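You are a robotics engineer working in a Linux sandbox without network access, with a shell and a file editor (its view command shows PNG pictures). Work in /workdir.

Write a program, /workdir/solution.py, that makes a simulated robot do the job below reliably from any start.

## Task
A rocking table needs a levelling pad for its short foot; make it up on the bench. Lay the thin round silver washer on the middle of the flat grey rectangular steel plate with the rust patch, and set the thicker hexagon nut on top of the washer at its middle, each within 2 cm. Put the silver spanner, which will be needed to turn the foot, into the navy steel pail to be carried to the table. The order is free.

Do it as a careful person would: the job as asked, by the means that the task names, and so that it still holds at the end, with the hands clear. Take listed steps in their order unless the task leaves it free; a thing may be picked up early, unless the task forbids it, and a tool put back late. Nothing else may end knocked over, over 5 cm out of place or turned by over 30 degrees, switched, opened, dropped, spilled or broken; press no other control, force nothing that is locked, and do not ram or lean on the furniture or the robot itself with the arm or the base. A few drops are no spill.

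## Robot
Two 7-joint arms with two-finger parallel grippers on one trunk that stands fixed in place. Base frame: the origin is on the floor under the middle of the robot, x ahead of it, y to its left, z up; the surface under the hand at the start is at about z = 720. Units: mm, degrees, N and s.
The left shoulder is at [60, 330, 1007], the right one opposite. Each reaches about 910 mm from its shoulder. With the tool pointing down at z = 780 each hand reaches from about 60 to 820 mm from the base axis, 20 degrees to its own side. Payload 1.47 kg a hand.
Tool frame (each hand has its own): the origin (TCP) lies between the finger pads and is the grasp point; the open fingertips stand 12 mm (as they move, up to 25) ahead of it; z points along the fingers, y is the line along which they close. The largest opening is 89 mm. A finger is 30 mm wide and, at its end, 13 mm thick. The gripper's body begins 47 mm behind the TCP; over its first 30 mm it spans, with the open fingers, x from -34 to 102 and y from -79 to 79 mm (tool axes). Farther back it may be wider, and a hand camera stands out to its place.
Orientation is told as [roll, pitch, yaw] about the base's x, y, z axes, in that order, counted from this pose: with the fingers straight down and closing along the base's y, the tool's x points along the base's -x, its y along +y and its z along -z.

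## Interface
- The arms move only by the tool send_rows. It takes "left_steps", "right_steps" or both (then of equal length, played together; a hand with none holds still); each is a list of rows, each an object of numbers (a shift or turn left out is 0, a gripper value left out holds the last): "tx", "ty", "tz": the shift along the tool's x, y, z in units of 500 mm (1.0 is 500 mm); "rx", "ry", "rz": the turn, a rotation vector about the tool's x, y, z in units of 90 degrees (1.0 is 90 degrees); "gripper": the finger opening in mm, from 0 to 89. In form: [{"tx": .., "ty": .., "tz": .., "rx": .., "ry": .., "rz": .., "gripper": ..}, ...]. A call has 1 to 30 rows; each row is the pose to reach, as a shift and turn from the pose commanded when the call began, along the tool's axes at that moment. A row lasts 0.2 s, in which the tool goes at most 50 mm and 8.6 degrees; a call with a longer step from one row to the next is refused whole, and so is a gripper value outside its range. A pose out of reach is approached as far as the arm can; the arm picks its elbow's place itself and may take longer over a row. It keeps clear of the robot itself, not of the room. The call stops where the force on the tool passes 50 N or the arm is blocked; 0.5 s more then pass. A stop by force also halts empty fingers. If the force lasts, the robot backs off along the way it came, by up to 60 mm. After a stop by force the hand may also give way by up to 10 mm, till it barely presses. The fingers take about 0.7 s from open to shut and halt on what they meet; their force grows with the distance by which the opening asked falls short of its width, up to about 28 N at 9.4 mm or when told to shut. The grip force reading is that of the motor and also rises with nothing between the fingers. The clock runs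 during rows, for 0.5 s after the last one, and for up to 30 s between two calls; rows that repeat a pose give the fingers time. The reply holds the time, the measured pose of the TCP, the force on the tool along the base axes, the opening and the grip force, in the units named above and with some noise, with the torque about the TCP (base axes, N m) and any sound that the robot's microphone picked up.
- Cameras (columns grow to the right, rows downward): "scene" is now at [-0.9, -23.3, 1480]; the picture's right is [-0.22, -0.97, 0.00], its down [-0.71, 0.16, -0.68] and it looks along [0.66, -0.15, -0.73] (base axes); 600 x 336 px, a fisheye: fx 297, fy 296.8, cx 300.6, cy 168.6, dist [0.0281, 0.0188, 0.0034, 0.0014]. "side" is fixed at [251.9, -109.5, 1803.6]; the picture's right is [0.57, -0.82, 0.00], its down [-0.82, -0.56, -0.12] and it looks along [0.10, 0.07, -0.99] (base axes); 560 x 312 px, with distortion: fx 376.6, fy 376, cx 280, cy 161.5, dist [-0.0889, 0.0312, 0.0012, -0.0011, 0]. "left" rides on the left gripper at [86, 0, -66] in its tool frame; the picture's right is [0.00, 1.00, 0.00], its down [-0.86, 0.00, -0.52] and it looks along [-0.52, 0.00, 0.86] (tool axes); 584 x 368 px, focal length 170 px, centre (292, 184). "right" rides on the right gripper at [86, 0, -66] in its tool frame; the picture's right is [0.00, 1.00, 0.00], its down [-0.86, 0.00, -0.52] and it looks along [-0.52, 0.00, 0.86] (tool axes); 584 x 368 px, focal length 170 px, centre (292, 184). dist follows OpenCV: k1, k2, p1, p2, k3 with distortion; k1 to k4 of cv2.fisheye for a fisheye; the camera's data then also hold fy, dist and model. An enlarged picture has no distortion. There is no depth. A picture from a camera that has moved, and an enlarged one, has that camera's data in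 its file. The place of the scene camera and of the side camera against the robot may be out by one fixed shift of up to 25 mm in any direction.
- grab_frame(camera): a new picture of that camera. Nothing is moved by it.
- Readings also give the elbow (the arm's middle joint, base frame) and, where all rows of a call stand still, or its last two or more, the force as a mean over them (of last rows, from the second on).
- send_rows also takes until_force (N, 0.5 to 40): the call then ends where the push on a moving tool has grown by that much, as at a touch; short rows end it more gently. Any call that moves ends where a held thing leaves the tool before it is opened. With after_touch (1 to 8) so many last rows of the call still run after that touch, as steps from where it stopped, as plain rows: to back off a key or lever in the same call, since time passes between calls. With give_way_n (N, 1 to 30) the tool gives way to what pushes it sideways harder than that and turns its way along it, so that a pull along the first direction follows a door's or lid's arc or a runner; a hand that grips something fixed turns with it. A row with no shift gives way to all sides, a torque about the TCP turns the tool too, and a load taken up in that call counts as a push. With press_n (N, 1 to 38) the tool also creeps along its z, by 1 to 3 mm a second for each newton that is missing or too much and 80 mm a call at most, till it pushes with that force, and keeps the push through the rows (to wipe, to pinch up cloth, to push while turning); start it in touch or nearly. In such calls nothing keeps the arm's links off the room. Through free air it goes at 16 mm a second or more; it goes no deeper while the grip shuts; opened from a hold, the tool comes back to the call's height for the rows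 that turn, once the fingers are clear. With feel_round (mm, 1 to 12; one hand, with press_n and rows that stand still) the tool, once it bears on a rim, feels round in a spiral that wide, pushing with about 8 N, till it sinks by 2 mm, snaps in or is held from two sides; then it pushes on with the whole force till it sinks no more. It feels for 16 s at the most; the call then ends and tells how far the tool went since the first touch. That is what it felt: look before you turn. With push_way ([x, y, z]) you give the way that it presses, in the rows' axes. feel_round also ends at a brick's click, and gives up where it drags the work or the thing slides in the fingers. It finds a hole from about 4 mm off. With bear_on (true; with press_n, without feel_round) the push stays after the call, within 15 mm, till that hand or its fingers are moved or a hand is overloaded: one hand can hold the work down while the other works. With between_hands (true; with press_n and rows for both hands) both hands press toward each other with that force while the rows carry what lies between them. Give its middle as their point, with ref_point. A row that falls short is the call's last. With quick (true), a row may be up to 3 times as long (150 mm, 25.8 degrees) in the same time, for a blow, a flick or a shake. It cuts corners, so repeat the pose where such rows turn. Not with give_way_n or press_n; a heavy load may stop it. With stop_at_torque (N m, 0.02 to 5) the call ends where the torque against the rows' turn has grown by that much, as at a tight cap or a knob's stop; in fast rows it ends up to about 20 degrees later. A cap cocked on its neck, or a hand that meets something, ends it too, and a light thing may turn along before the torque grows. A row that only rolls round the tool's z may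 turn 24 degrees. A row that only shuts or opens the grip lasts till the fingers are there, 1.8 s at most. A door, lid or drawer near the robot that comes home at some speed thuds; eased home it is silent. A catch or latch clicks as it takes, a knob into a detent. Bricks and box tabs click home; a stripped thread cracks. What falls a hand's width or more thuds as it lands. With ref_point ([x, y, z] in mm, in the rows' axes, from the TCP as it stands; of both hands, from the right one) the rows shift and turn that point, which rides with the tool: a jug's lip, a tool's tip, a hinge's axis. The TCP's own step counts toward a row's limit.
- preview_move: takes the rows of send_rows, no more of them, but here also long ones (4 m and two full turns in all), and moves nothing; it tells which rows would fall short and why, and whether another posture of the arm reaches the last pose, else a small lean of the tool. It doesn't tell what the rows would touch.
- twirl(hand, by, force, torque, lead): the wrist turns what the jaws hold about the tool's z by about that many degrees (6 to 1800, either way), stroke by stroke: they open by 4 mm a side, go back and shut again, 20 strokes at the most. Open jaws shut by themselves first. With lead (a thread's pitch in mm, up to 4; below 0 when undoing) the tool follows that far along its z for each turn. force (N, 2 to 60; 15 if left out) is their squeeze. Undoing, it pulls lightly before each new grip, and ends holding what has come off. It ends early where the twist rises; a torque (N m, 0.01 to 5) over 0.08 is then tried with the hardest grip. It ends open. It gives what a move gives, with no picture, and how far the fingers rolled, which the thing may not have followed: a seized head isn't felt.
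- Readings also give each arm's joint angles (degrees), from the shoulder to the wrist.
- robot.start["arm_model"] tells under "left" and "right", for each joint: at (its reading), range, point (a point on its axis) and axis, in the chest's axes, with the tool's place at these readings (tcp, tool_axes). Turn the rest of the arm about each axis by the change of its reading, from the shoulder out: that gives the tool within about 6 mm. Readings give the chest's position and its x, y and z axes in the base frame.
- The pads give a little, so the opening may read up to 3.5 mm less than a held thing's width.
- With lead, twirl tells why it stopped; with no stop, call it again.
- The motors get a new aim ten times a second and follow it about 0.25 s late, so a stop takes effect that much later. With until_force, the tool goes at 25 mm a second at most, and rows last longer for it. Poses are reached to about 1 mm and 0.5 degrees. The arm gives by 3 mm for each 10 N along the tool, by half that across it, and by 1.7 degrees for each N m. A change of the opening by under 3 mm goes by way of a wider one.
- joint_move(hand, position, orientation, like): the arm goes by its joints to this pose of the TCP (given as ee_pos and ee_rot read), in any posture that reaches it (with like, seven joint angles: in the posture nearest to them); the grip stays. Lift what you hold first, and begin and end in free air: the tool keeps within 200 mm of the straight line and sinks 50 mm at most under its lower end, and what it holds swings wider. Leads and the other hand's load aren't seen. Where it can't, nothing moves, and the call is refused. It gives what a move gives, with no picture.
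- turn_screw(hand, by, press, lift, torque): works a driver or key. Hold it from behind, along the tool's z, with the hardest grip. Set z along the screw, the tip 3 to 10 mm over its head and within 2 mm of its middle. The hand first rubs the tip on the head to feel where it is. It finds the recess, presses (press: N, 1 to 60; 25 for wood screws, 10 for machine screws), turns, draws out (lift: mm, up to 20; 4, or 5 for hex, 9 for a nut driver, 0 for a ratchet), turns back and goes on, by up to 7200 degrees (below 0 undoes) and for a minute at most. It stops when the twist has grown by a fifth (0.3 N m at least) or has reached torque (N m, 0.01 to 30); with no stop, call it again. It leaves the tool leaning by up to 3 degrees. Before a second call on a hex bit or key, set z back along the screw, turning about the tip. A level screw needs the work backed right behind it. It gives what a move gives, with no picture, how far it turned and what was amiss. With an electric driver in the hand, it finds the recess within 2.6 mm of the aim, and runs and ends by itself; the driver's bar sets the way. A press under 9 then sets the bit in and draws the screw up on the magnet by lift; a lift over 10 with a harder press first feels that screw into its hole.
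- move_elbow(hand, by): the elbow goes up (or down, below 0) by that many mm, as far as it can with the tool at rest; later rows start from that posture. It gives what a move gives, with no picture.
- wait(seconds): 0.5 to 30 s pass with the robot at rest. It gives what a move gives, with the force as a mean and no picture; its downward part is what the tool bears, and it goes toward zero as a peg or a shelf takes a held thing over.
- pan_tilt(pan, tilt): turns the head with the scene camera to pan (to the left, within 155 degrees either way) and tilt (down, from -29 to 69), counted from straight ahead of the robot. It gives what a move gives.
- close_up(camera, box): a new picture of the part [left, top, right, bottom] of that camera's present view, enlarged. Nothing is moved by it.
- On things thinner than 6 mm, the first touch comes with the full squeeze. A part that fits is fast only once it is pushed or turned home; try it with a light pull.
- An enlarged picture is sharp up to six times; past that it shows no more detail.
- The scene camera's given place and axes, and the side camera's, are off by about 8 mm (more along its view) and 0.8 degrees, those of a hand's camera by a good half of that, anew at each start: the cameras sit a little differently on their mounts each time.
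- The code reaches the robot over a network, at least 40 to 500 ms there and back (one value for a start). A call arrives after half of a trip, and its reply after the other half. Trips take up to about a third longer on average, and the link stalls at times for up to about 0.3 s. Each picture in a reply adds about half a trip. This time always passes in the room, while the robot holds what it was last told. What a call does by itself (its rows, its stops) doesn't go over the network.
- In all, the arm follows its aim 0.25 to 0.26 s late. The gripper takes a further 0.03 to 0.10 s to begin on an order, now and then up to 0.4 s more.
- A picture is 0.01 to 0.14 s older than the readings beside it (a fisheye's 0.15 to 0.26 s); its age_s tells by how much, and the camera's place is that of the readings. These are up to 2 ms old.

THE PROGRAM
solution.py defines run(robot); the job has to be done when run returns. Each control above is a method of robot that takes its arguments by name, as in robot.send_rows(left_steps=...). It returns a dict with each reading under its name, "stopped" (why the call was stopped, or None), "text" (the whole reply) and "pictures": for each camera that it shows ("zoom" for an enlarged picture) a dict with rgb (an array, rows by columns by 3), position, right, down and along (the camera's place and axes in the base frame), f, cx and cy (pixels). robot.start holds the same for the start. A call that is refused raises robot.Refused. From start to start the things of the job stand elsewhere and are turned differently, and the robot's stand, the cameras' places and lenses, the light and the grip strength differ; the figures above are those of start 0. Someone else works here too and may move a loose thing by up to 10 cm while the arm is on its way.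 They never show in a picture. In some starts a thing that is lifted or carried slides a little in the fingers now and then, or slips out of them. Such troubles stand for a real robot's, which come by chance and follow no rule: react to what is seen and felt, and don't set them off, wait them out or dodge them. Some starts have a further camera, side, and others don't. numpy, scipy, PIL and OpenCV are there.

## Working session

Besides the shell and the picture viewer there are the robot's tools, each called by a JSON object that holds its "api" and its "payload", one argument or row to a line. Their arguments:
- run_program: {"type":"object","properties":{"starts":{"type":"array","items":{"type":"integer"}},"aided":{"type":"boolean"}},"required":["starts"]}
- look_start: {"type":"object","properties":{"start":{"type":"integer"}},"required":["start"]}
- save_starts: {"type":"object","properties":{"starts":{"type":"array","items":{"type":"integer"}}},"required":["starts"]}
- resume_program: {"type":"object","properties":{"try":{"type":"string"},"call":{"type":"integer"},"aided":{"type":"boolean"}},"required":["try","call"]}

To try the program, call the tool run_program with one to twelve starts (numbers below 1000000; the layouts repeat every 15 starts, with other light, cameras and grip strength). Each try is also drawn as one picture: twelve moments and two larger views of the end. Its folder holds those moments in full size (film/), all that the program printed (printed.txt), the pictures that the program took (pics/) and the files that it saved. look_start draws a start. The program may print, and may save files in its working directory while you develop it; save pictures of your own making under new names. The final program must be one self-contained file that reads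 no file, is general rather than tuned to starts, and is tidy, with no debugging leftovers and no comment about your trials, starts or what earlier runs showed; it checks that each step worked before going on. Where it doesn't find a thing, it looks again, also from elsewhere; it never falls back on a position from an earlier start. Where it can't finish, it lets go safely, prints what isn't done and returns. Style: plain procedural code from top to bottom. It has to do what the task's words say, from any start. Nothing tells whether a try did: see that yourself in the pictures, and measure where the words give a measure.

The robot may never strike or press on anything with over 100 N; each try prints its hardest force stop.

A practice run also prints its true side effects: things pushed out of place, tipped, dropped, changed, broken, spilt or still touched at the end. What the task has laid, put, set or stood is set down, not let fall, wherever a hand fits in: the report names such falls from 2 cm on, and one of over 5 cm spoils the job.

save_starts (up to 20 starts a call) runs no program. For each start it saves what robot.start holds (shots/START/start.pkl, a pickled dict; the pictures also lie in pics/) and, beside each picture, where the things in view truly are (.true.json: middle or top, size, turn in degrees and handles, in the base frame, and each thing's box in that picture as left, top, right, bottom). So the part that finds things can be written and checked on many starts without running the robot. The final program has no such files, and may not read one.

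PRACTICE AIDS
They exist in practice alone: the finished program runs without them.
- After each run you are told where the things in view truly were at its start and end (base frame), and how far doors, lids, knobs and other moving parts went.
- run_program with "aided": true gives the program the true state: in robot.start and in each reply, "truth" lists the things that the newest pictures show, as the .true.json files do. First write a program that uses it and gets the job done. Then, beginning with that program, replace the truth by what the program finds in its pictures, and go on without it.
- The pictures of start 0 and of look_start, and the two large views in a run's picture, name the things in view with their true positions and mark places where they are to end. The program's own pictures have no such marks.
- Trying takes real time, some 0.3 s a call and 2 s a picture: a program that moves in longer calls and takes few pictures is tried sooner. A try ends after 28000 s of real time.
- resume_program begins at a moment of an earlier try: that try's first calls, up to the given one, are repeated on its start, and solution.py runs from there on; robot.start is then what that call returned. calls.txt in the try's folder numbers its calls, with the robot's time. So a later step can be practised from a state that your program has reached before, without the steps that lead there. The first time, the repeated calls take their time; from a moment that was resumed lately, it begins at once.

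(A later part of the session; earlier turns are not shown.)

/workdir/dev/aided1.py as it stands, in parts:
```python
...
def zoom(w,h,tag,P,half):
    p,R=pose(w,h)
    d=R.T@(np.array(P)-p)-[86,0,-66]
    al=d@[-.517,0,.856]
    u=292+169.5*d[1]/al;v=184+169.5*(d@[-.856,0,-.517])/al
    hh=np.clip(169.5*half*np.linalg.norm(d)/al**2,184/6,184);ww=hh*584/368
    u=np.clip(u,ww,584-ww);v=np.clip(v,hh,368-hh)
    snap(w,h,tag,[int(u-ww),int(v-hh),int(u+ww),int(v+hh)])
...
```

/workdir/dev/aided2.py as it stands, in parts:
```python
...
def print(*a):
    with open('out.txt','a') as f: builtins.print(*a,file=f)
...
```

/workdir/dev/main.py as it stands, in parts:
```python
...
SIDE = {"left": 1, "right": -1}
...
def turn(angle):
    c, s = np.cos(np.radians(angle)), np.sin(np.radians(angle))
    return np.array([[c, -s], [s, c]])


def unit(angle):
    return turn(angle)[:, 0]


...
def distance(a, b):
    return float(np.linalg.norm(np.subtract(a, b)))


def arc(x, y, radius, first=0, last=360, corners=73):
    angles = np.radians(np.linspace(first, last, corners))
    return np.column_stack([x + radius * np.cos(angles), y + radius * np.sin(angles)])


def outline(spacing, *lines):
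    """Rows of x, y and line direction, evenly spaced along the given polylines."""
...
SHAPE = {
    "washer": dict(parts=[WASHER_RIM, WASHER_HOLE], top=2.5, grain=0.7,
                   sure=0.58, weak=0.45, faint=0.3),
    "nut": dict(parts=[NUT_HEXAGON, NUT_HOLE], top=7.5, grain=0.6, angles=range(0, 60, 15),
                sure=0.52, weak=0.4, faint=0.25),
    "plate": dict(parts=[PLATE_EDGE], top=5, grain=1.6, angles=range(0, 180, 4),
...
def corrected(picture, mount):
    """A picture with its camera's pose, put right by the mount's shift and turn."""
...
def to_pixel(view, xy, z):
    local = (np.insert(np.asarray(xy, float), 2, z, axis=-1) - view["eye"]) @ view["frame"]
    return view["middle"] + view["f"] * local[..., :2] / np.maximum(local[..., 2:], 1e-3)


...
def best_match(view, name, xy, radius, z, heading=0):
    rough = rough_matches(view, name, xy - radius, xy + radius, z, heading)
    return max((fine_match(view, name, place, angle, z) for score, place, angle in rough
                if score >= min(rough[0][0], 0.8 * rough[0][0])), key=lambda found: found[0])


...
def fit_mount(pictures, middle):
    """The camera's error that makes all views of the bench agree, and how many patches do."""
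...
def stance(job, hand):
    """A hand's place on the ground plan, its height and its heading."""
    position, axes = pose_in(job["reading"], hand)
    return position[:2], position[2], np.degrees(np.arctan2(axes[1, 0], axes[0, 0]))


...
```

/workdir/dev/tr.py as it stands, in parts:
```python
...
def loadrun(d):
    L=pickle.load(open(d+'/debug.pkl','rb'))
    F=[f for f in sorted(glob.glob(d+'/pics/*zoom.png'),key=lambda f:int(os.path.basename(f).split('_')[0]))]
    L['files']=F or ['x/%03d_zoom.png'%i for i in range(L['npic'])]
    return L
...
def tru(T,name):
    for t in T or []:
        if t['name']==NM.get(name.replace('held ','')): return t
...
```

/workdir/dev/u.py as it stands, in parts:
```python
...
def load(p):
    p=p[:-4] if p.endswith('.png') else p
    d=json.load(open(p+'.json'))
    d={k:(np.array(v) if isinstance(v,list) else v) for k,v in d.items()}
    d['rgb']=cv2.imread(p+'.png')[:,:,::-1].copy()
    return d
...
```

View /tmp/h.png

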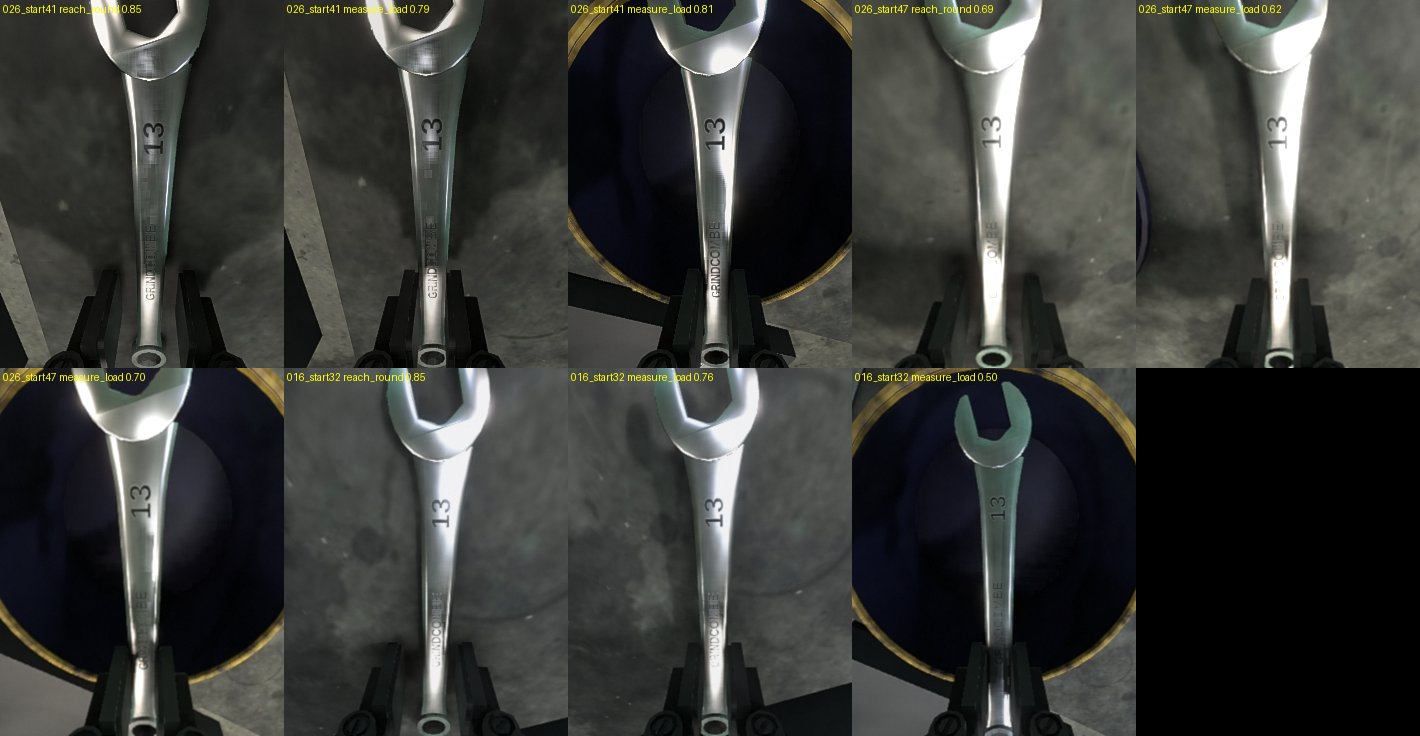

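```bash
cd /workdir && cat > dev/off.py <<'E'
import sys,glob,json,os,pickle;sys.path.insert(0,'/workdir/dev')
import numpy as np, main as S
from PIL import Image
def pic(f):
    j=json.load(open(f[:-4]+'.json'));j['rgb']=np.array(Image.open(f).convert('RGB'));j['position']=np.array(j['position']);return j
def zooms(d): return sorted(glob.glob(d+'/pics/*zoom.png'),key=lambda f:int(os.path.basename(f).split('_')[0]))
def mounts(d):
    c=d+'/mounts.pkl'
    if os.path.exists(c): return pickle.load(open(c,'rb'))
    Z=zooms(d)
    m={h:S.fit_mount([pic(f) for f in Z[3*i:3*i+3]],np.array([400.,150*S.SIDE[h]])) for i,h in enumerate(S.SIDE)}
    pickle.dump(m,open(c,'wb'));return m
def tool(p):
    r,dn,al=map(np.array,(p['right'],p['down'],p['along']))
    s,c=0.5176,0.8556
    x=-c*dn-s*al; z=-s*dn+c*al
    return p['position']-86*x+66*z, np.degrees(np.arctan2(x[1],x[0]))
if __name__=='__main__':
    from multiprocessing import Pool
    D=sorted(sum([glob.glob(a) for a in sys.argv[1:]],[]))
    with Pool(4) as P:
        for d,m in zip(D,P.map(mounts,D)): print(d[5:],*[f"{h} {np.round(m[h][0],1)} {m[h][1]}" for h in m])
E
nproc; time python3 dev/off.py 'runs/027_*' 'runs/028_*'
```

```text
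2
027_start100 left [ 0.6 -0.5  0.9  0.3 -0.4 -0.6] 521 right [-1.7 -0.6  3.3 -0.1  0.1  0.5] 579
027_start101 left [-1.5 -2.2 -9.4 -0.2  0.2 -0.2] 632 right [ 0.1 -5.8  5.9  0.5 -0.2 -0.9] 188
027_start102 left [-6.4 -2.  -0.4 -0.2  0.1  0.3] 597 right [ 0.7 -2.7 -3.6 -0.3  0.1 -0.1] 276
027_start103 left [ 3.1  0.6 11.4 -0.3  0.4  0.3] 508 right [ 0.5  1.2 -4.6  0.   0.2  0.4] 604
027_start104 left [-0.8  2.  -9.2  0.2  0.2 -0.4] 603 right [-5.9 -6.2 10.1  0.1  0.1 -0.4] 265
027_start105 left [ 4.  -0.1  2.9  0.7  0.3 -0.3] 549 right [ 1.2 -1.7 -3.9  0.3 -0.1  0.3] 600
027_start106 left [-0.9 -0.4  6.4  0.2 -0.2 -0.1] 479 right [ 3.2  1.6 -2.7  0.2 -0.2  0.1] 538
027_start107 left [-3.9 -6.4 -2.2  0.3 -0.1  0.1] 583 right [-0.3 -4.3 -9.  -0.5  0.1  0.4] 171
027_start108 left [ 1.   1.6  3.6 -0.2  0.4  0.2] 531 right [ -4.9   0.1 -10.3  -0.3   0.    0.2] 160
027_start109 left [-1.1  2.2 -7.  -0.6 -0.3 -0.1] 529 right [  6.4   0.8 -11.8  -0.5   0.2  -0.1] 337
027_start110 left [ 3.   0.8 -1.8  0.3 -0.3 -0.4] 522 right [ 0.2  3.5 10.2 -0.3  0.   0.1] 461
027_start111 left [-1.   0.4 -6.6  0.2  0.  -0.5] 613 right [-0.7 -0.9  1.7  0.   0.1  0.6] 550
028_start112 left [-2.1  6.4  1.1 -0.   0.3  0.2] 618 right [-0.2  0.7  6.5 -0.  -0.5  0.7] 542
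028_start113 left [ 0.4 -1.8  2.   0.2  0.1  0.1] 614 right [-3.3 -2.5  6.2 -0.4  0.1  0.3] 575
028_start114 left [ 3.6  2.   2.1  0.3  0.3 -0.1] 512 right [ 1.4 -1.9  0.6 -0.6  0.1  0.5] 577
028_start115 left [-2.4  0.6  1.5  0.2 -0.3  0. ] 524 right [ 1.6  0.1 -7.9 -0.  -0.4  0.1] 611
028_start116 left [ 2.8  0.2 -6.3 -0.1 -0.3 -0.1] 627 right [-3.   4.8 15.5 -0.3  0.1  0.6] 185
028_start117 left [-1.  -0.4 -5.2 -0.1 -0.   0.3] 596 right [ 3.7  0.1  0.4  0.  -0.4  0.2] 263
028_start118 left [ 2.4  2.8 -8.1 -0.2  0.2 -0.1] 584 right [ 0.5  2.7  7.5 -0.1 -0.1 -0.4] 565
028_start119 left [-2.3 -2.8 -9.3 -0.5  0.2  0. ] 607 right [ 3.5  1.9 -2.1 -0.6  0.  -0.1] 254
028_start120 left [-1.7 -1.9  1.5  0.3  0.  -0.2] 545 right [ 3.1 -1.6  3.3  0.3  0.5  0.7] 587
028_start121 left [-1.7  4.4 -6.5 -0.  -0.  -0.5] 522 right [ 7.5 -0.9  2.1  0.5 -0.3  0.5] 539
028_start122 left [-3.4  2.9  1.3 -0.6 -0.4 -0.3] 549 right [ 4.2 -2.3  4.1  0.2 -0.7  0.4] 185
028_start123 left [-2.1  2.5 -2.6  0.   0.2 -0.2] 571 right [ 4.  -0.  -4.4 -0.4 -0.1  0.4] 135
real	1m2.661s
user	1m56.431s
sys	0m2.932s
```

```bash
cd /workdir && cat > dev/q11.py <<'E'
import sys,glob;sys.path.insert(0,'dev')
from tr import *
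import off, main as S
from PIL import Image
cases=[]
for d in sorted(glob.glob('runs/016_*')+glob.glob('runs/026_*')):
    L=loadrun(d)
    for m in L['matches']:
        if m['name']!='held spanner': continue
        v=dict(m['view'],rgb=np.array(Image.open(L['files'][m['npic']-1]).convert('RGB')))
        c=[c for c in L['calls'][:m['ncall']] if c['call']=='send_rows'][-1]
        _,_,h=S.stance(dict(reading=c),'right')
        t=tru(m['truth'],'spanner')
        cases.append((d[5:]+' '+m['stack'][2][:5],v,m['xy'],m['z'],h,np.array(t['centre'][:2]),m['result'][0]))
d='runs/028_start116';mt=off.mounts(d)['right'][0]
for n in ('049','060','070'):
    p=off.pic(f'{d}/pics/{n}_zoom.png');pos,h=off.tool(p)
    cases.append(('116 '+n,S.corrected(p,mt),pos[:2]+30*S.unit(h),725,h,np.array([276.,-291]),0))
NECK=S.outline(1.2,S.arc(74,0,14.5,145,215))
RING=S.SPANNER_RING
V={'old':[S.SHAFT_IN_VIEW,S.HEAD_IN_VIEW],
   'head+ring':[S.SHAFT_IN_VIEW,np.vstack([S.HEAD_IN_VIEW,RING])],
   'all':[S.SPANNER_SHAFT,np.vstack([S.HEAD_IN_VIEW,RING])],
   'one':[np.vstack([S.SPANNER_SHAFT,S.HEAD_IN_VIEW,RING])],
   'full':S.SHAPE['spanner']['parts']}
print(list(V))
for nm,v,xy,z,h,true,old in cases:
    s=''
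    for k,parts in V.items():
        S.SHAPE['held spanner']['parts']=parts
        for cut in (0,100):
            w=dict(v,rgb=v['rgb'][cut:],middle=v['middle']-[0,cut])
            sc,p,a=S.best_match(w,'held spanner',xy,12,z,h)
            s+=f" {sc:.2f}{(p-true)@S.unit(h):+4.0f}"
        s+=' |'
    print(f"{nm:18s}",s, 'moved' if S.distance(true,xy)>9 else '')
E
python3 dev/q11.py
```

```text
['old', 'head+ring', 'all', 'one', 'full']
016_start32 reach   0.05 -21 0.04 -19 | 0.04  -1 0.05  +1 | 0.09  -2 0.09  -2 | 0.11  -6 0.11  -6 | 0.07  -2 0.07  -1 | moved
016_start32 reach   0.85  +0 0.27 -10 | 0.62  -1 0.55  -5 | 0.61  -1 0.54  -5 | 0.74  -1 0.69  -5 | 0.57  -1 0.47  -5 | 
016_start32 measu   0.76  -0 0.26 -11 | 0.61  -1 0.51  -5 | 0.59  -1 0.50  -5 | 0.73  -1 0.64  -5 | 0.56  -1 0.43  -5 | 
016_start32 measu   0.50  -5 0.21  -7 | 0.32  -2 0.32  +3 | 0.31  -5 0.30  +3 | 0.54  -2 0.53  +3 | 0.33 -11 0.28  +3 | 
016_start33 reach   0.86  -0 0.25 -11 | 0.55  -0 0.41  -6 | 0.51  -0 0.39  -6 | 0.61  -3 0.57  -3 | 0.46  -0 0.35  -6 | 
016_start33 measu   0.82  +0 0.20 -10 | 0.46  +0 0.35  -6 | 0.43  -0 0.33  -6 | 0.54  -1 0.49  -6 | 0.40  -2 0.29  -6 | 
016_start33 measu   0.90  +1 0.25 -10 | 0.62  -1 0.54  -5 | 0.61  -1 0.51  -5 | 0.74  -1 0.68  -5 | 0.55  -1 0.45  -5 | 
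016_start34 reach   0.89  +1 0.31 -14 | 0.59  +1 0.43  -3 | 0.57  +1 0.42  -3 | 0.72  +1 0.63  -3 | 0.60  +1 0.38  -3 | 
016_start34 measu   0.87  +1 0.32 -13 | 0.55  +0 0.42  -4 | 0.50  +0 0.38  -5 | 0.60  +0 0.52  -2 | 0.53  +0 0.33  -5 | 
016_start34 measu   0.91  -0 0.34 -11 | 0.58  -2 0.56  -6 | 0.56  -1 0.53  -6 | 0.73  -1 0.69  -6 | 0.56  -1 0.46  -6 | 
016_start35 reach   0.91  +0 0.23 -14 | 0.74  -3 0.62  -3 | 0.74  -3 0.62  -3 | 0.78  +0 0.71  -3 | 0.64  -3 0.53  -3 | 
016_start35 measu   0.89  +1 0.21  -7 | 0.65  +1 0.51  -3 | 0.62  +1 0.48  -3 | 0.69  +1 0.58  -3 | 0.50  -2 0.42  -3 | 
016_start35 measu   0.90  -0 0.22  -9 | 0.70  -4 0.58  -4 | 0.68  -4 0.56  -4 | 0.75  -0 0.69  -4 | 0.61  -4 0.48  -4 | 
016_start36 reach   0.82  +1 0.27 -14 | 0.41  -7 0.39  -7 | 0.40  -7 0.38  -7 | 0.62  +0 0.61  -7 | 0.37  -7 0.34  -7 | 
016_start36 measu   0.81  +1 0.24 -14 | 0.48  +0 0.43  -7 | 0.47  +0 0.39  -7 | 0.58  +0 0.54  -7 | 0.38  -0 0.34  -7 | 
016_start36 measu   0.80  +0 0.23  -8 | 0.53  +0 0.44  -8 | 0.49  +0 0.43  -8 | 0.68  -3 0.64  -7 | 0.43  -3 0.38  -8 | 
016_start37 reach   0.86  -1 0.35 -10 | 0.56  -1 0.38  -4 | 0.55  -1 0.37  -4 | 0.73  -0 0.64  -4 | 0.57  -0 0.34  -4 | 
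016_start37 reach   0.88  -1 0.36 -10 | 0.54  -1 0.35  -3 | 0.53  -1 0.34  -4 | 0.72  -1 0.63  -3 | 0.54  -1 0.32  -4 | 
016_start37 measu   0.80  -0 0.29 -16 | 0.57  -0 0.44  -4 | 0.52  -0 0.39  -4 | 0.62  -1 0.55  -4 | 0.50  -0 0.34  -4 | 
016_start37 measu   0.86  -2 0.34 -19 | 0.50  -2 0.40 -11 | 0.48  -2 0.39 -11 | 0.69  -1 0.60 -10 | 0.48  -3 0.35 -11 | 
026_start39 reach   0.79  -0 0.28 -13 | 0.44  +0 0.40  -8 | 0.44  +0 0.37  -8 | 0.58  +0 0.53  -5 | 0.48  +0 0.33  -8 | 
026_start39 reach   0.31 -62 0.27 -66 | 0.24 -59 0.21 -59 | 0.22 -60 0.15 -44 | 0.35 -38 0.35 -37 | 0.20 -50 0.14 -44 | moved
026_start39 reach   0.80  -0 0.30  -8 | 0.49  -0 0.33  -8 | 0.48  +0 0.33  -5 | 0.62  +0 0.56  -4 | 0.52  +0 0.28  -8 | 
026_start39 measu   0.71  -0 0.28 -17 | 0.44  -0 0.37  -9 | 0.43  -0 0.34  -8 | 0.53  -0 0.46  -5 | 0.46  -0 0.30  -8 | 
026_start39 measu   0.88  +0 0.35 -13 | 0.49  -0 0.43  -9 | 0.47  -0 0.42  -9 | 0.68  -0 0.60  -9 | 0.50  -1 0.37  -9 | 
026_start41 reach   0.85  +0 0.24 -12 | 0.60  -1 0.53  -4 | 0.59  -1 0.51  -4 | 0.69  -0 0.62  -4 | 0.54  -4 0.44  -4 | 
026_start41 measu   0.79  -0 0.21 -13 | 0.60  -1 0.51  -4 | 0.59  -4 0.51  -4 | 0.68  -3 0.62  -4 | 0.51  -4 0.44  -4 | 
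026_start41 measu   0.81  -1 0.23 -13 | 0.69  -4 0.54  -4 | 0.67  -4 0.54  -4 | 0.78  -4 0.69  -4 | 0.58  -4 0.47  -4 | 
026_start42 reach   0.87  +1 0.34 -15 | 0.55  -5 0.52  -5 | 0.51  -5 0.49  -5 | 0.68  -1 0.66  -5 | 0.48  -5 0.43  -5 | 
026_start42 measu   0.84  +1 0.30 -12 | 0.54  +0 0.45  -5 | 0.52  +1 0.44  -5 | 0.70  -1 0.64  -3 | 0.53  +1 0.39  -5 | 
026_start42 reach   0.88  +2 0.33 -15 | 0.59  -5 0.54  -5 | 0.55  -5 0.52  -5 | 0.69  -1 0.66  -5 | 0.51  -5 0.45  -5 | 
026_start42 reach   0.88  +1 0.35 -14 | 0.55  -6 0.52  -6 | 0.53  -6 0.50  -6 | 0.69  -1 0.67  -4 | 0.48  -4 0.44  -6 | 
026_start42 measu   0.80  +1 0.32  -8 | 0.52  +1 0.43  -4 | 0.47  +2 0.40  -5 | 0.69  +1 0.63  -2 | 0.51  +2 0.36  -5 | 
026_start42 measu   0.74  -0 0.32  -9 | 0.52  -0 0.34 -13 | 0.50  +0 0.34 -13 | 0.68  +0 0.59  +3 | 0.49  -0 0.31 -13 | 
026_start44 reach   0.87  -1 0.35 -11 | 0.76  -4 0.67  -4 | 0.75  -4 0.67  -4 | 0.81  -3 0.76  -4 | 0.70  -3 0.57  -4 | 
026_start44 measu   0.82  -1 0.31 -10 | 0.72  -2 0.61  -3 | 0.71  -2 0.61  -3 | 0.77  -2 0.72  -3 | 0.69  -2 0.52  -3 | 
026_start44 measu   0.89  -1 0.37 -10 | 0.71  -1 0.62  -5 | 0.69  -1 0.60  -5 | 0.78  -1 0.73  -6 | 0.68  -1 0.52  -5 | 
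026_start47 reach   0.18 -53 0.16 -75 | 0.12 -53 0.09 -69 | 0.12 -69 0.09 -69 | 0.16 -50 0.14 -70 | 0.12 -65 0.07 -69 | moved
026_start47 reach   0.69  -0 0.26 -15 | 0.59  -9 0.53  -9 | 0.59  -9 0.53  -9 | 0.71  -8 0.68  -8 | 0.51  -9 0.46  -9 | 
026_start47 measu   0.62  +0 0.21 -15 | 0.49  -9 0.44  -8 | 0.48  -9 0.44  -9 | 0.64  -1 0.61  -8 | 0.42  -9 0.39  -8 | 
026_start47 measu   0.70  +1 0.25 -11 | 0.47  -9 0.45  -9 | 0.46  -9 0.44  -9 | 0.66  -4 0.65  -8 | 0.41  -8 0.39  -9 | 
026_start47 measu   0.79  -0 0.25 -16 | 0.45  -1 0.40 -12 | 0.38  -9 0.39 -12 | 0.63  -7 0.61 -12 | 0.36  -9 0.35 -12 | 
026_start48 reach   0.85  -0 0.28 -20 | 0.59  -0 0.44  -4 | 0.57  -0 0.42  -4 | 0.68  -0 0.60  -4 | 0.61  -0 0.37  -4 | 
026_start48 measu   0.79  -1 0.23  -9 | 0.46  -1 0.27  -9 | 0.47  -1 0.24  -9 | 0.56  -1 0.53  -3 | 0.52  -1 0.21  -9 | 
026_start48 measu   0.89  -0 0.34 -11 | 0.72  -0 0.57  -3 | 0.71  -1 0.55  -3 | 0.81  -0 0.72  -3 | 0.68  -0 0.48  -3 | 
026_start49 reach   0.88  +0 0.37 -11 | 0.55  -0 0.43  -4 | 0.53  -0 0.42  -4 | 0.69  +0 0.61  -4 | 0.59  +0 0.37  -4 | 
026_start49 measu   0.85  +0 0.31  -8 | 0.55  -0 0.47  -5 | 0.50  -0 0.43  -5 | 0.61  +0 0.55  -5 | 0.55  +0 0.38  -5 | 
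026_start49 measu   0.90  +1 0.39  -8 | 0.65  +0 0.52  -3 | 0.63  +0 0.48  -3 | 0.75  +0 0.65  -3 | 0.63  +0 0.42  -3 | 
026_start51 reach   0.89  +0 0.27  -9 | 0.53  +0 0.36  -5 | 0.49  +0 0.35  -6 | 0.66  +0 0.60  -5 | 0.51  +0 0.32  -6 | 
026_start51 measu   0.83  +0 0.25 -10 | 0.53  -0 0.43  -5 | 0.48  -0 0.39  -5 | 0.56  -1 0.53  -5 | 0.50  -0 0.34  -5 | 
026_start51 measu   0.86  +0 0.30 -18 | 0.59  -0 0.46  -5 | 0.58  -0 0.44  -5 | 0.72  -0 0.64  -5 | 0.56  -0 0.39  -5 | 
026_start52 reach   0.08 +51 0.08 +42 | 0.13 +45 0.13 +45 | 0.20 +47 0.19 +46 | 0.32 +45 0.32 +45 | 0.18 +47 0.18 +46 | moved
026_start52 reach   0.90  -0 0.35 -21 | 0.63  -1 0.51  -4 | 0.59  -1 0.50  -4 | 0.74  -1 0.69  -4 | 0.55  -2 0.44  -4 | 
026_start52 measu   0.86  -0 0.23 -13 | 0.59  -1 0.39  -5 | 0.56  -1 0.37  -5 | 0.65  -0 0.53  -5 | 0.52  -1 0.33  -5 | 
026_start52 measu   0.90  -0 0.25 -13 | 0.68  -1 0.56  -4 | 0.67  -0 0.55  -4 | 0.79  -0 0.71  -4 | 0.61  -0 0.48  -4 | 
026_start56 reach   0.85  +0 0.36  -9 | 0.57  -6 0.54  -6 | 0.56  -6 0.53  -6 | 0.65  -6 0.65  -6 | 0.53  -6 0.46  -6 | 
026_start56 measu   0.79  +0 0.34  -6 | 0.52  -2 0.50  -6 | 0.52  -2 0.50  -6 | 0.62  -2 0.60  -6 | 0.53  +0 0.43  -6 | 
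026_start56 measu   0.81  -0 0.44 -10 | 0.60  -2 0.52  -6 | 0.58  -2 0.53  -7 | 0.74  -2 0.70  -6 | 0.56  -2 0.46  -7 | 
026_start62 reach   0.86  -1 0.31 -16 | 0.72  -4 0.63  -4 | 0.71  -4 0.63  -4 | 0.78  -4 0.74  -4 | 0.66  -4 0.54  -4 | 
026_start62 measu   0.77  -1 0.24  -7 | 0.60  -1 0.51  -5 | 0.60  -1 0.51  -5 | 0.75  -1 0.66  -5 | 0.59  -1 0.45  -5 | 
026_start62 measu   0.91  -1 0.32 -18 | 0.69  -1 0.55  -4 | 0.65  -1 0.52  -4 | 0.77  -1 0.70  -4 | 0.62  -1 0.46  -4 | 
026_start77 reach   0.85  -0 0.32 -10 | 0.65  -6 0.62  -6 | 0.65  -5 0.62  -6 | 0.75  -5 0.73  -6 | 0.60  -1 0.53  -6 | 
026_start77 measu   0.78  -1 0.31 -10 | 0.58  -1 0.54  -5 | 0.57  -2 0.53  -5 | 0.73  -2 0.65  -5 | 0.58  -1 0.46  -5 | 
026_start77 measu   0.90  -0 0.31 -18 | 0.66  -1 0.56  -5 | 0.64  -1 0.54  -4 | 0.76  -0 0.71  -4 | 0.62  -0 0.47  -4 | 
116 049             0.37  -9 0.19 -19 | 0.57  -7 0.50  -7 | 0.55  -6 0.50  -7 | 0.64  -7 0.58  -7 | 0.48  -7 0.43  -7 | 
116 060             0.33 -12 0.19 -15 | 0.55  -6 0.48  -6 | 0.54  -6 0.49  -6 | 0.64  -6 0.58  -6 | 0.46  -6 0.42  -6 | 
116 070             0.34  -8 0.20 -19 | 0.55  -6 0.49  -6 | 0.55  -6 0.49  -6 | 0.64  -6 0.58  -6 | 0.47  -6 0.42  -6 | 
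```

```bash
cd /workdir && python3 - <<'E'
import sys,glob,pickle;sys.path.insert(0,'dev')
src=open('dev/q11.py').read().split('NECK=')[0];exec(src)
pickle.dump(cases,open('/tmp/cases.pkl','wb'))
import cv2
ims=[]
sel=[c for c in cases if 'reach' in c[0] and c[-1]>0.6][::3]+[cases[-1]]
for nm,v,xy,z,h,true,old in sel[:8]:
    S.SHAPE['held spanner']['parts']=[S.SHAFT_IN_VIEW,S.HEAD_IN_VIEW]
    sc,p,a=S.best_match(v,'held spanner',xy,12,z,h)
    if sc<0.5: p,a=true,h
    g=np.dstack(np.meshgrid(np.arange(-18,18,0.12),np.arange(84,44,-0.12)))[...,::-1]*[1,-1]
    px=(S.to_pixel(v,p+g@S.turn(a).T,z)-0.5).astype(np.float32)
    im=cv2.remap(v['rgb'],px,None,cv2.INTER_LINEAR)
    for x,y,_ in np.vstack([S.SHAFT_IN_VIEW,S.HEAD_IN_VIEW]): cv2.circle(im,(int((-y+18)/0.12),int((84-x)/0.12)),1,(255,0,0),-1)
    for x,y in S.arc(73,0,14,140,215,16): cv2.circle(im,(int((-y+18)/0.12),int((84-x)/0.12)),1,(0,255,0),-1)
    ims.append(im)
Image.fromarray(np.vstack([np.hstack(ims[:4]),np.hstack(ims[4:8])])).save('/tmp/n.png')
E
```

```text
(no output)
```

View /tmp/n.png

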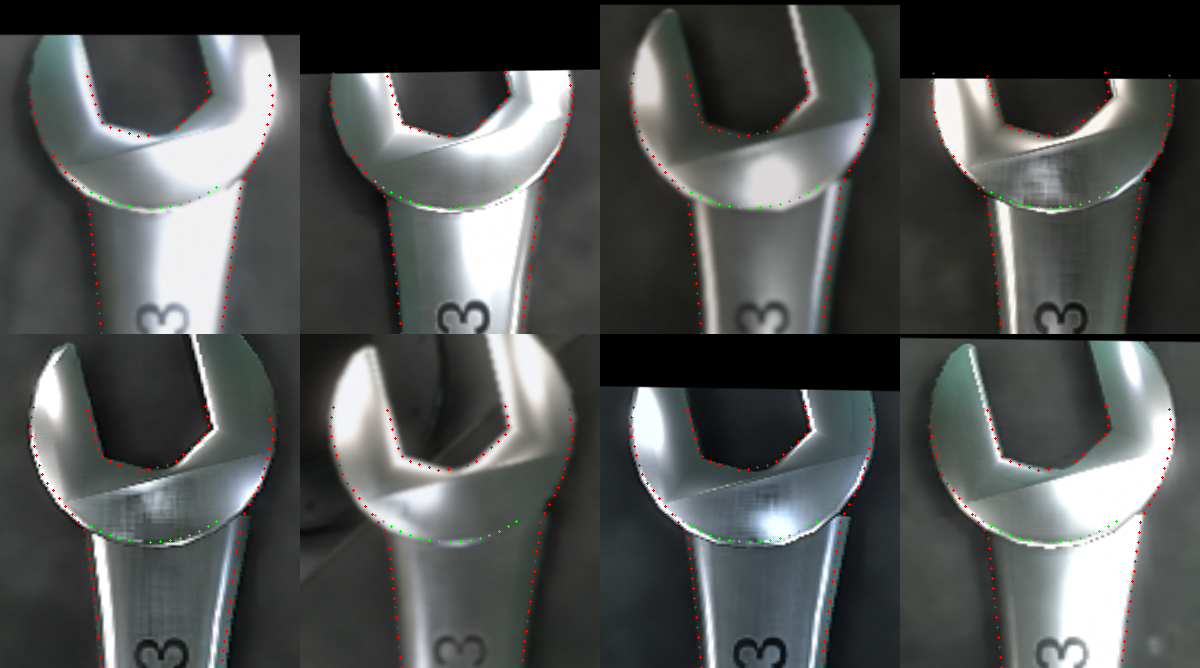

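```bash
cd /workdir && cat > dev/q12.py <<'E'
import sys,pickle;sys.path.insert(0,'dev')
import numpy as np, main as S
from multiprocessing import Pool
cases=pickle.load(open('/tmp/cases.pkl','rb'))
NECK=S.outline(0.6,S.arc(73,0,14.4,145,222))
H=S.SPANNER_HEAD
V={'old':[S.SHAFT_IN_VIEW,H[H[:,0]<76]],
   'neck+76':[S.SHAFT_IN_VIEW,np.vstack([NECK,H[H[:,0]<76]])],
   'neck+70':[S.SHAFT_IN_VIEW,np.vstack([NECK,H[H[:,0]<70]])],
   'neck+66':[S.SHAFT_IN_VIEW,np.vstack([NECK,H[H[:,0]<66]])]}
def one(a):
    k,lim=a;S.SHAPE['held spanner']['parts']=V[k];R=[];neg=[]
    for nm,v,xy,z,h,true,old in cases:
        if S.distance(true,xy)>9:
            neg.append(S.best_match(v,'held spanner',xy,12,z,h)[0]);continue
        if 0<old<0.55: continue
        cut=max(0,int(S.to_pixel(v,true+lim*S.unit(h),z)[1])) if lim<90 else 0
        w=dict(v,rgb=v['rgb'][cut:],middle=v['middle']-[0,cut])
        sc,p,_=S.best_match(w,'held spanner',xy,12,z,h);R.append((sc,(p-true)@S.unit(h)))
    R=np.array(R);ok=R[:,0]>=0.45
    return f"{k:8s} lim {lim}: score min {R[:,0].min():.2f} p10 {np.percentile(R[:,0],10):.2f} med {np.median(R[:,0]):.2f} accepted {ok.mean():.2f} err>3 {(abs(R[ok,1])>3).sum()} worst {abs(R[ok,1]).max() if ok.any() else 0:.0f} neg {max(neg):.2f} 116:{R[-3:].round(2).tolist() if lim>90 else ''}"
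with Pool(2) as P: print('\n'.join(P.map(one,[(k,l) for k in V for l in (99,70,66,62,58)])))
E
time python3 dev/q12.py
```

```text
old      lim 99: score min 0.33 p10 0.71 med 0.85 accepted 0.95 err>3 0 worst 2 neg 0.31 116:[[0.37, -9.05], [0.33, -12.13], [0.34, -7.87]]
old      lim 70: score min 0.33 p10 0.52 med 0.59 accepted 0.95 err>3 0 worst 2 neg 0.31 116:
old      lim 66: score min 0.28 p10 0.31 med 0.37 accepted 0.05 err>3 1 worst 10 neg 0.31 116:
old      lim 62: score min 0.25 p10 0.30 med 0.34 accepted 0.00 err>3 0 worst 0 neg 0.31 116:
old      lim 58: score min 0.22 p10 0.24 med 0.29 accepted 0.00 err>3 0 worst 0 neg 0.31 116:
neck+76  lim 99: score min 0.29 p10 0.63 med 0.73 accepted 0.95 err>3 0 worst 1 neg 0.19 116:[[0.4, 0.15], [0.4, 0.64], [0.29, 2.45]]
neck+76  lim 70: score min 0.29 p10 0.42 med 0.58 accepted 0.87 err>3 0 worst 1 neg 0.19 116:
neck+76  lim 66: score min 0.27 p10 0.35 med 0.46 accepted 0.53 err>3 0 worst 1 neg 0.19 116:
neck+76  lim 62: score min 0.22 p10 0.26 med 0.40 accepted 0.35 err>3 0 worst 1 neg 0.19 116:
neck+76  lim 58: score min 0.17 p10 0.21 med 0.23 accepted 0.00 err>3 0 worst 0 neg 0.19 116:
neck+70  lim 99: score min 0.33 p10 0.51 med 0.68 accepted 0.98 err>3 23 worst 10 neg 0.19 116:[[0.46, 0.29], [0.46, 0.54], [0.33, 2.27]]
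neck+70  lim 70: score min 0.33 p10 0.49 med 0.67 accepted 0.98 err>3 11 worst 9 neg 0.19 116:
neck+70  lim 66: score min 0.30 p10 0.40 med 0.54 accepted 0.82 err>3 0 worst 1 neg 0.19 116:
neck+70  lim 62: score min 0.24 p10 0.33 med 0.46 accepted 0.56 err>3 0 worst 1 neg 0.19 116:
neck+70  lim 58: score min 0.17 p10 0.20 med 0.23 accepted 0.00 err>3 0 worst 0 neg 0.19 116:
neck+66  lim 99: score min 0.38 p10 0.58 med 0.71 accepted 0.98 err>3 58 worst 10 neg 0.20 116:[[0.58, 0.15], [0.57, 0.54], [0.38, 2.26]]
neck+66  lim 70: score min 0.38 p10 0.57 med 0.64 accepted 0.98 err>3 41 worst 9 neg 0.20 116:
neck+66  lim 66: score min 0.34 p10 0.49 med 0.66 accepted 0.92 err>3 0 worst 1 neg 0.20 116:
neck+66  lim 62: score min 0.20 p10 0.38 med 0.55 accepted 0.81 err>3 0 worst 1 neg 0.20 116:
neck+66  lim 58: score min 0.17 p10 0.20 med 0.23 accepted 0.05 err>3 0 worst 2 neg 0.20 116:
real	3m28.235s
user	6m5.966s
sys	0m15.578s
```

```bash
cd /workdir && sed -i "s/ok=R\[:,0\]>=0.45/ok=R[:,0]>=0.3/; s/for k in V for l in (99,70,66,62,58)/for k in ['neck+76'] for l in (99,70,66,63,61,58)/" dev/q12.py && python3 dev/q12.py; cat dev/q2.py; python3 dev/q2.py 'runs/014_*' 'runs/016_*' 'runs/026_*'
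```

```text
neck+76  lim 99: score min 0.29 p10 0.63 med 0.73 accepted 0.98 err>3 0 worst 1 neg 0.19 116:[[0.4, 0.15], [0.4, 0.64], [0.29, 2.45]]
neck+76  lim 70: score min 0.29 p10 0.42 med 0.58 accepted 0.98 err>3 5 worst 8 neg 0.19 116:
neck+76  lim 66: score min 0.27 p10 0.35 med 0.46 accepted 0.92 err>3 0 worst 2 neg 0.19 116:
neck+76  lim 63: score min 0.20 p10 0.29 med 0.41 accepted 0.87 err>3 0 worst 1 neg 0.19 116:
neck+76  lim 61: score min 0.23 p10 0.25 med 0.38 accepted 0.76 err>3 0 worst 1 neg 0.19 116:
neck+76  lim 58: score min 0.17 p10 0.21 med 0.23 accepted 0.08 err>3 0 worst 2 neg 0.19 116:
import sys,glob;sys.path.insert(0,'dev')
from tr import *
from collections import defaultdict
R=defaultdict(list)
for d in sorted(sum([glob.glob(a) for a in sys.argv[1:]],[]),key=lambda s:int(s.split('start')[1])):
    L=loadrun(d)
    for m in L['matches']:
        t=tru(m['truth'],m['name'])
        if not t: continue
        st=[s for s in m['stack'] if s not in('look','track')]
        c=[c for c in L['calls'][:m['ncall']] if 'right_ee_pos' in c][-1]
        key=(m['name'],st[0], 'low' if m['view']['eye'][2]<835 else 'hover' if m['view']['eye'][2]<900 else 'high')
        there=np.abs(np.array(t['centre'][:2])-m['xy']).max()<m['radius']+3 and abs(t['centre'][2]-m['z'])<(20 if m['name']!='pail' else 200)
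        err=np.linalg.norm(np.array(t['centre'][:2])-m['result'][1])
        R[key+(there,)].append((m['result'][0],err,d[5:]+':'+os.path.basename(L['files'][m['npic']-1])[:-9]))
for k in sorted(R):
    v=R[k];s=np.array([x[0] for x in v]);e=np.array([x[1] for x in v])
    if k[-1]: print(k[:3],len(v),f"score min {s.min():.2f} ({v[s.argmin()][2]}) p10 {np.percentile(s,10):.2f} med {np.median(s):.2f} err med {np.median(e):.1f} max {e.max():.1f} ({v[e.argmax()][2]})")
    else: print('    ABSENT',k[:3],len(v),f"score max {s.max():.2f} ({v[s.argmax()][2]})")
('held nut', 'between_fingers', 'hover') 18 score min 0.22 (014_start30:062) p10 0.40 med 0.56 err med 0.8 max 4.8 (014_start30:062)
    ABSENT ('held nut', 'between_fingers', 'low') 2 score max 0.16 (014_start26:052)
('held nut', 'between_fingers', 'low') 44 score min 0.43 (026_start42:192) p10 0.49 med 0.63 err med 0.7 max 1.9 (026_start42:186)
('held spanner', 'between_fingers', 'high') 31 score min 0.50 (016_start32:076) p10 0.70 med 0.87 err med 0.9 max 5.0 (016_start32:076)
('held spanner', 'between_fingers', 'hover') 27 score min 0.56 (014_start20:029) p10 0.63 med 0.79 err med 1.0 max 2.2 (014_start21:019)
    ABSENT ('held spanner', 'between_fingers', 'low') 6 score max 0.31 (026_start39:105)
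('held spanner', 'between_fingers', 'low') 42 score min 0.62 (026_start47:110) p10 0.75 med 0.85 err med 1.0 max 2.1 (026_start42:049)
('held washer', 'between_fingers', 'hover') 26 score min 0.54 (026_start41:134) p10 0.67 med 0.88 err med 0.7 max 1.5 (026_start42:169)
    ABSENT ('held washer', 'between_fingers', 'low') 2 score max 0.07 (014_start25:060)
('held washer', 'between_fingers', 'low') 36 score min 0.86 (016_start35:114) p10 0.95 med 0.98 err med 0.6 max 1.4 (026_start42:163)
    ABSENT ('nut', 'likely_places', 'high') 104 score max 0.33 (014_start22:045)
('nut', 'likely_places', 'high') 34 score min 0.65 (026_start42:143) p10 0.74 med 0.79 err med 0.9 max 1.8 (026_start56:088)
('nut', 'reach_round', 'hover') 34 score min 0.65 (014_start23:057) p10 0.69 med 0.78 err med 0.4 max 1.2 (014_start31:075)
    ABSENT ('nut', 'seen_from_above', 'high') 3 score max 0.16 (014_start26:053)
('nut', 'seen_from_above', 'high') 64 score min 0.81 (026_start42:181) p10 0.84 med 0.87 err med 0.5 max 1.6 (026_start42:148)
    ABSENT ('nut hole', 'part_to_stack', 'high') 64 score max 0.40 (026_start42:178)
('nut hole', 'part_to_stack', 'high') 30 score min 0.97 (026_start47:246) p10 0.98 med 0.98 err med 0.6 max 1.5 (016_start35:173)
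('pail', 'check_base', 'high') 31 score min 0.38 (026_start47:121) p10 0.43 med 0.56 err med 0.9 max 1.7 (026_start39:129)
    ABSENT ('pail', 'likely_places', 'high') 12 score max 0.24 (014_start31:023)
('pail', 'likely_places', 'high') 30 score min 0.44 (014_start23:007) p10 0.48 med 0.80 err med 0.7 max 2.9 (026_start39:057)
('pail', 'seen_from_above', 'high') 98 score min 0.65 (026_start47:028) p10 0.75 med 0.83 err med 0.7 max 1.8 (016_start37:059)
('plate', 'check_base', 'hover') 26 score min 0.64 (026_start77:136) p10 0.70 med 0.75 err med 0.7 max 1.5 (026_start77:136)
('plate', 'check_base', 'low') 4 score min 0.74 (016_start35:113) p10 0.75 med 0.79 err med 0.4 max 0.8 (016_start35:113)
    ABSENT ('plate', 'likely_places', 'high') 60 score max 0.37 (014_start31:043)
('plate', 'likely_places', 'high') 30 score min 0.95 (026_start77:099) p10 0.95 med 0.96 err med 0.6 max 1.3 (026_start44:076)
('plate', 'seen_from_above', 'high') 124 score min 0.91 (026_start77:145) p10 0.94 med 0.95 err med 0.6 max 1.5 (026_start41:100)
    ABSENT ('spanner', 'likely_places', 'high') 144 score max 0.33 (026_start47:041)
('spanner', 'likely_places', 'high') 39 score min 0.41 (026_start47:077) p10 0.47 med 0.80 err med 1.2 max 7.3 (026_start47:077)
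    ABSENT ('spanner', 'reach_round', 'hover') 2 score max 0.21 (014_start28:017)
('spanner', 'reach_round', 'hover') 46 score min 0.63 (026_start39:101) p10 0.68 med 0.75 err med 1.3 max 5.4 (026_start47:097)
    ABSENT ('spanner', 'seen_from_above', 'high') 9 score max 0.23 (026_start39:109)
('spanner', 'seen_from_above', 'high') 79 score min 0.82 (026_start47:065) p10 0.84 med 0.89 err med 0.8 max 1.9 (014_start20:026)
    ABSENT ('spanner', 'spanner_to_stow', 'high') 38 score max 0.10 (014_start21:010)
('spanner', 'spanner_to_stow', 'high') 30 score min 0.68 (026_start56:070) p10 0.73 med 0.78 err med 0.8 max 2.1 (026_start44:071)
('washer', 'check_base', 'hover') 18 score min 0.74 (014_start26:066) p10 0.84 med 0.91 err med 0.7 max 1.2 (014_start31:077)
('washer', 'check_base', 'low') 12 score min 0.79 (026_start41:156) p10 0.80 med 0.90 err med 0.8 max 1.3 (026_start48:169)
    ABSENT ('washer', 'likely_places', 'high') 66 score max 0.45 (016_start37:136)
('washer', 'likely_places', 'high') 34 score min 0.78 (026_start41:116) p10 0.90 med 0.93 err med 0.6 max 1.4 (026_start56:096)
    ABSENT ('washer', 'part_to_stack', 'high') 32 score max 0.04 (026_start77:108)
('washer', 'part_to_stack', 'high') 32 score min 0.92 (014_start29:057) p10 0.93 med 0.94 err med 0.7 max 1.4 (026_start44:125)
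    ABSENT ('washer', 'reach_round', 'hover') 1 score max 0.03 (016_start34:105)
('washer', 'reach_round', 'hover') 34 score min 0.95 (026_start41:125) p10 0.96 med 0.98 err med 0.5 max 1.1 (026_start48:138)
    ABSENT ('washer', 'seen_from_above', 'high') 4 score max 0.04 (026_start47:198)
('washer', 'seen_from_above', 'high') 65 score min 0.94 (026_start47:176) p10 0.94 med 0.96 err med 0.5 max 1.6 (016_start32:117)
('washer rim', 'part_to_stack', 'high') 30 score min 0.85 (026_start41:167) p10 0.88 med 0.92 err med 0.6 max 1.3 (026_start44:149)
```

```bash
cd /workdir && cat > dev/q13.py <<'E'
import sys,glob;sys.path.insert(0,'dev')
from tr import *
from collections import defaultdict
W=defaultdict(list);P=[]
for d in sorted(sum([glob.glob(a) for a in sys.argv[1:]],[])):
    L=loadrun(d);C=L['calls']
    for i,c in enumerate(C):
        if c['call']=='send_rows' and c['stack'][1:2]==['pick']:
            h='left' if 'left_steps' in c['opts'] else 'right';g=c['opts'][h+'_steps'][1]['gripper']
            n=C[i+1]
            W[g].append((c[h+'_width'],c[h+'_finger_force'],n[h+'_width'],n[h+'_finger_force'],np.linalg.norm(c[h+'_contact_force']),d[5:]))
    m=L['mounts'][-1][0]
    P+=[(round(float(x['result'][0]),2),round(80.7-0.76*m[2]-m[1]),d[9:]) for x in L['matches'] if x['name']=='pail' and 'check_base' in x['stack']]
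for g,v in W.items():
    a=np.array([x[:5] for x in v]);print(g,len(v));print(np.percentile(a,[0,5,15,50,95,100],axis=0).round(1))
print(sorted(P))
E
python3 dev/q13.py 'runs/013_*' 'runs/014_*' 'runs/016_*' 'runs/026_*'
```

```text
0 46
[[12.8 13.3  0.   0.   0.4]
 [12.9 14.7  0.  14.5  1. ]
 [13.  20.1 12.9 19.5  2.3]
 [13.2 25.2 13.2 24.8  3.5]
 [13.4 28.2 13.4 28.3  5.8]
 [13.6 28.5 13.6 28.4 10.5]]
20 40
[[23.   7.9 20.2  0.1  2.5]
 [23.   8.6 23.   8.4  3.1]
 [23.2  9.4 23.2  9.   3.5]
 [23.8 11.3 23.7 11.2  5.7]
 [24.2 13.3 24.2 13.1  8. ]
 [24.3 15.3 24.3 15.1 11.2]]
7 40
[[15.7 20.1 15.7  0.1  0.2]
 [15.7 20.6 15.7 18.8  0.3]
 [15.9 22.6 15.9 22.2  0.5]
 [16.  26.4 16.  26.4  0.7]
 [16.3 28.2 16.3 28.   1.3]
 [16.6 28.3 16.6 28.1  1.4]]
[(0.38, 78, 'start47'), (0.41, 78, 'start47'), (0.42, 84, 'start39'), (0.43, 68, 'start20'), (0.43, 73, 'start36'), (0.46, 76, 'start24'), (0.49, 73, 'start41'), (0.49, 80, 'start14'), (0.51, 78, 'start22'), (0.52, 82, 'start31'), (0.53, 74, 'start27'), (0.54, 77, 'start51'), (0.54, 85, 'start11'), (0.55, 74, 'start35'), (0.56, 76, 'start8'), (0.56, 77, 'start33'), (0.56, 81, 'start30'), (0.56, 84, 'start26'), (0.56, 86, 'start42'), (0.56, 86, 'start44'), (0.57, 76, 'start52'), (0.57, 82, 'start4'), (0.57, 87, 'start56'), (0.58, 73, 'start28'), (0.58, 78, 'start2'), (0.58, 80, 'start29'), (0.58, 83, 'start37'), (0.58, 86, 'start1'), (0.59, 79, 'start21'), (0.59, 86, 'start49'), (0.6, 83, 'start34'), (0.61, 81, 'start62'), (0.61, 85, 'start48'), (0.61, 86, 'start23'), (0.61, 88, 'start6'), (0.64, 80, 'start32'), (0.64, 82, 'start77'), (0.64, 89, 'start10'), (0.65, 84, 'start25')]
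```

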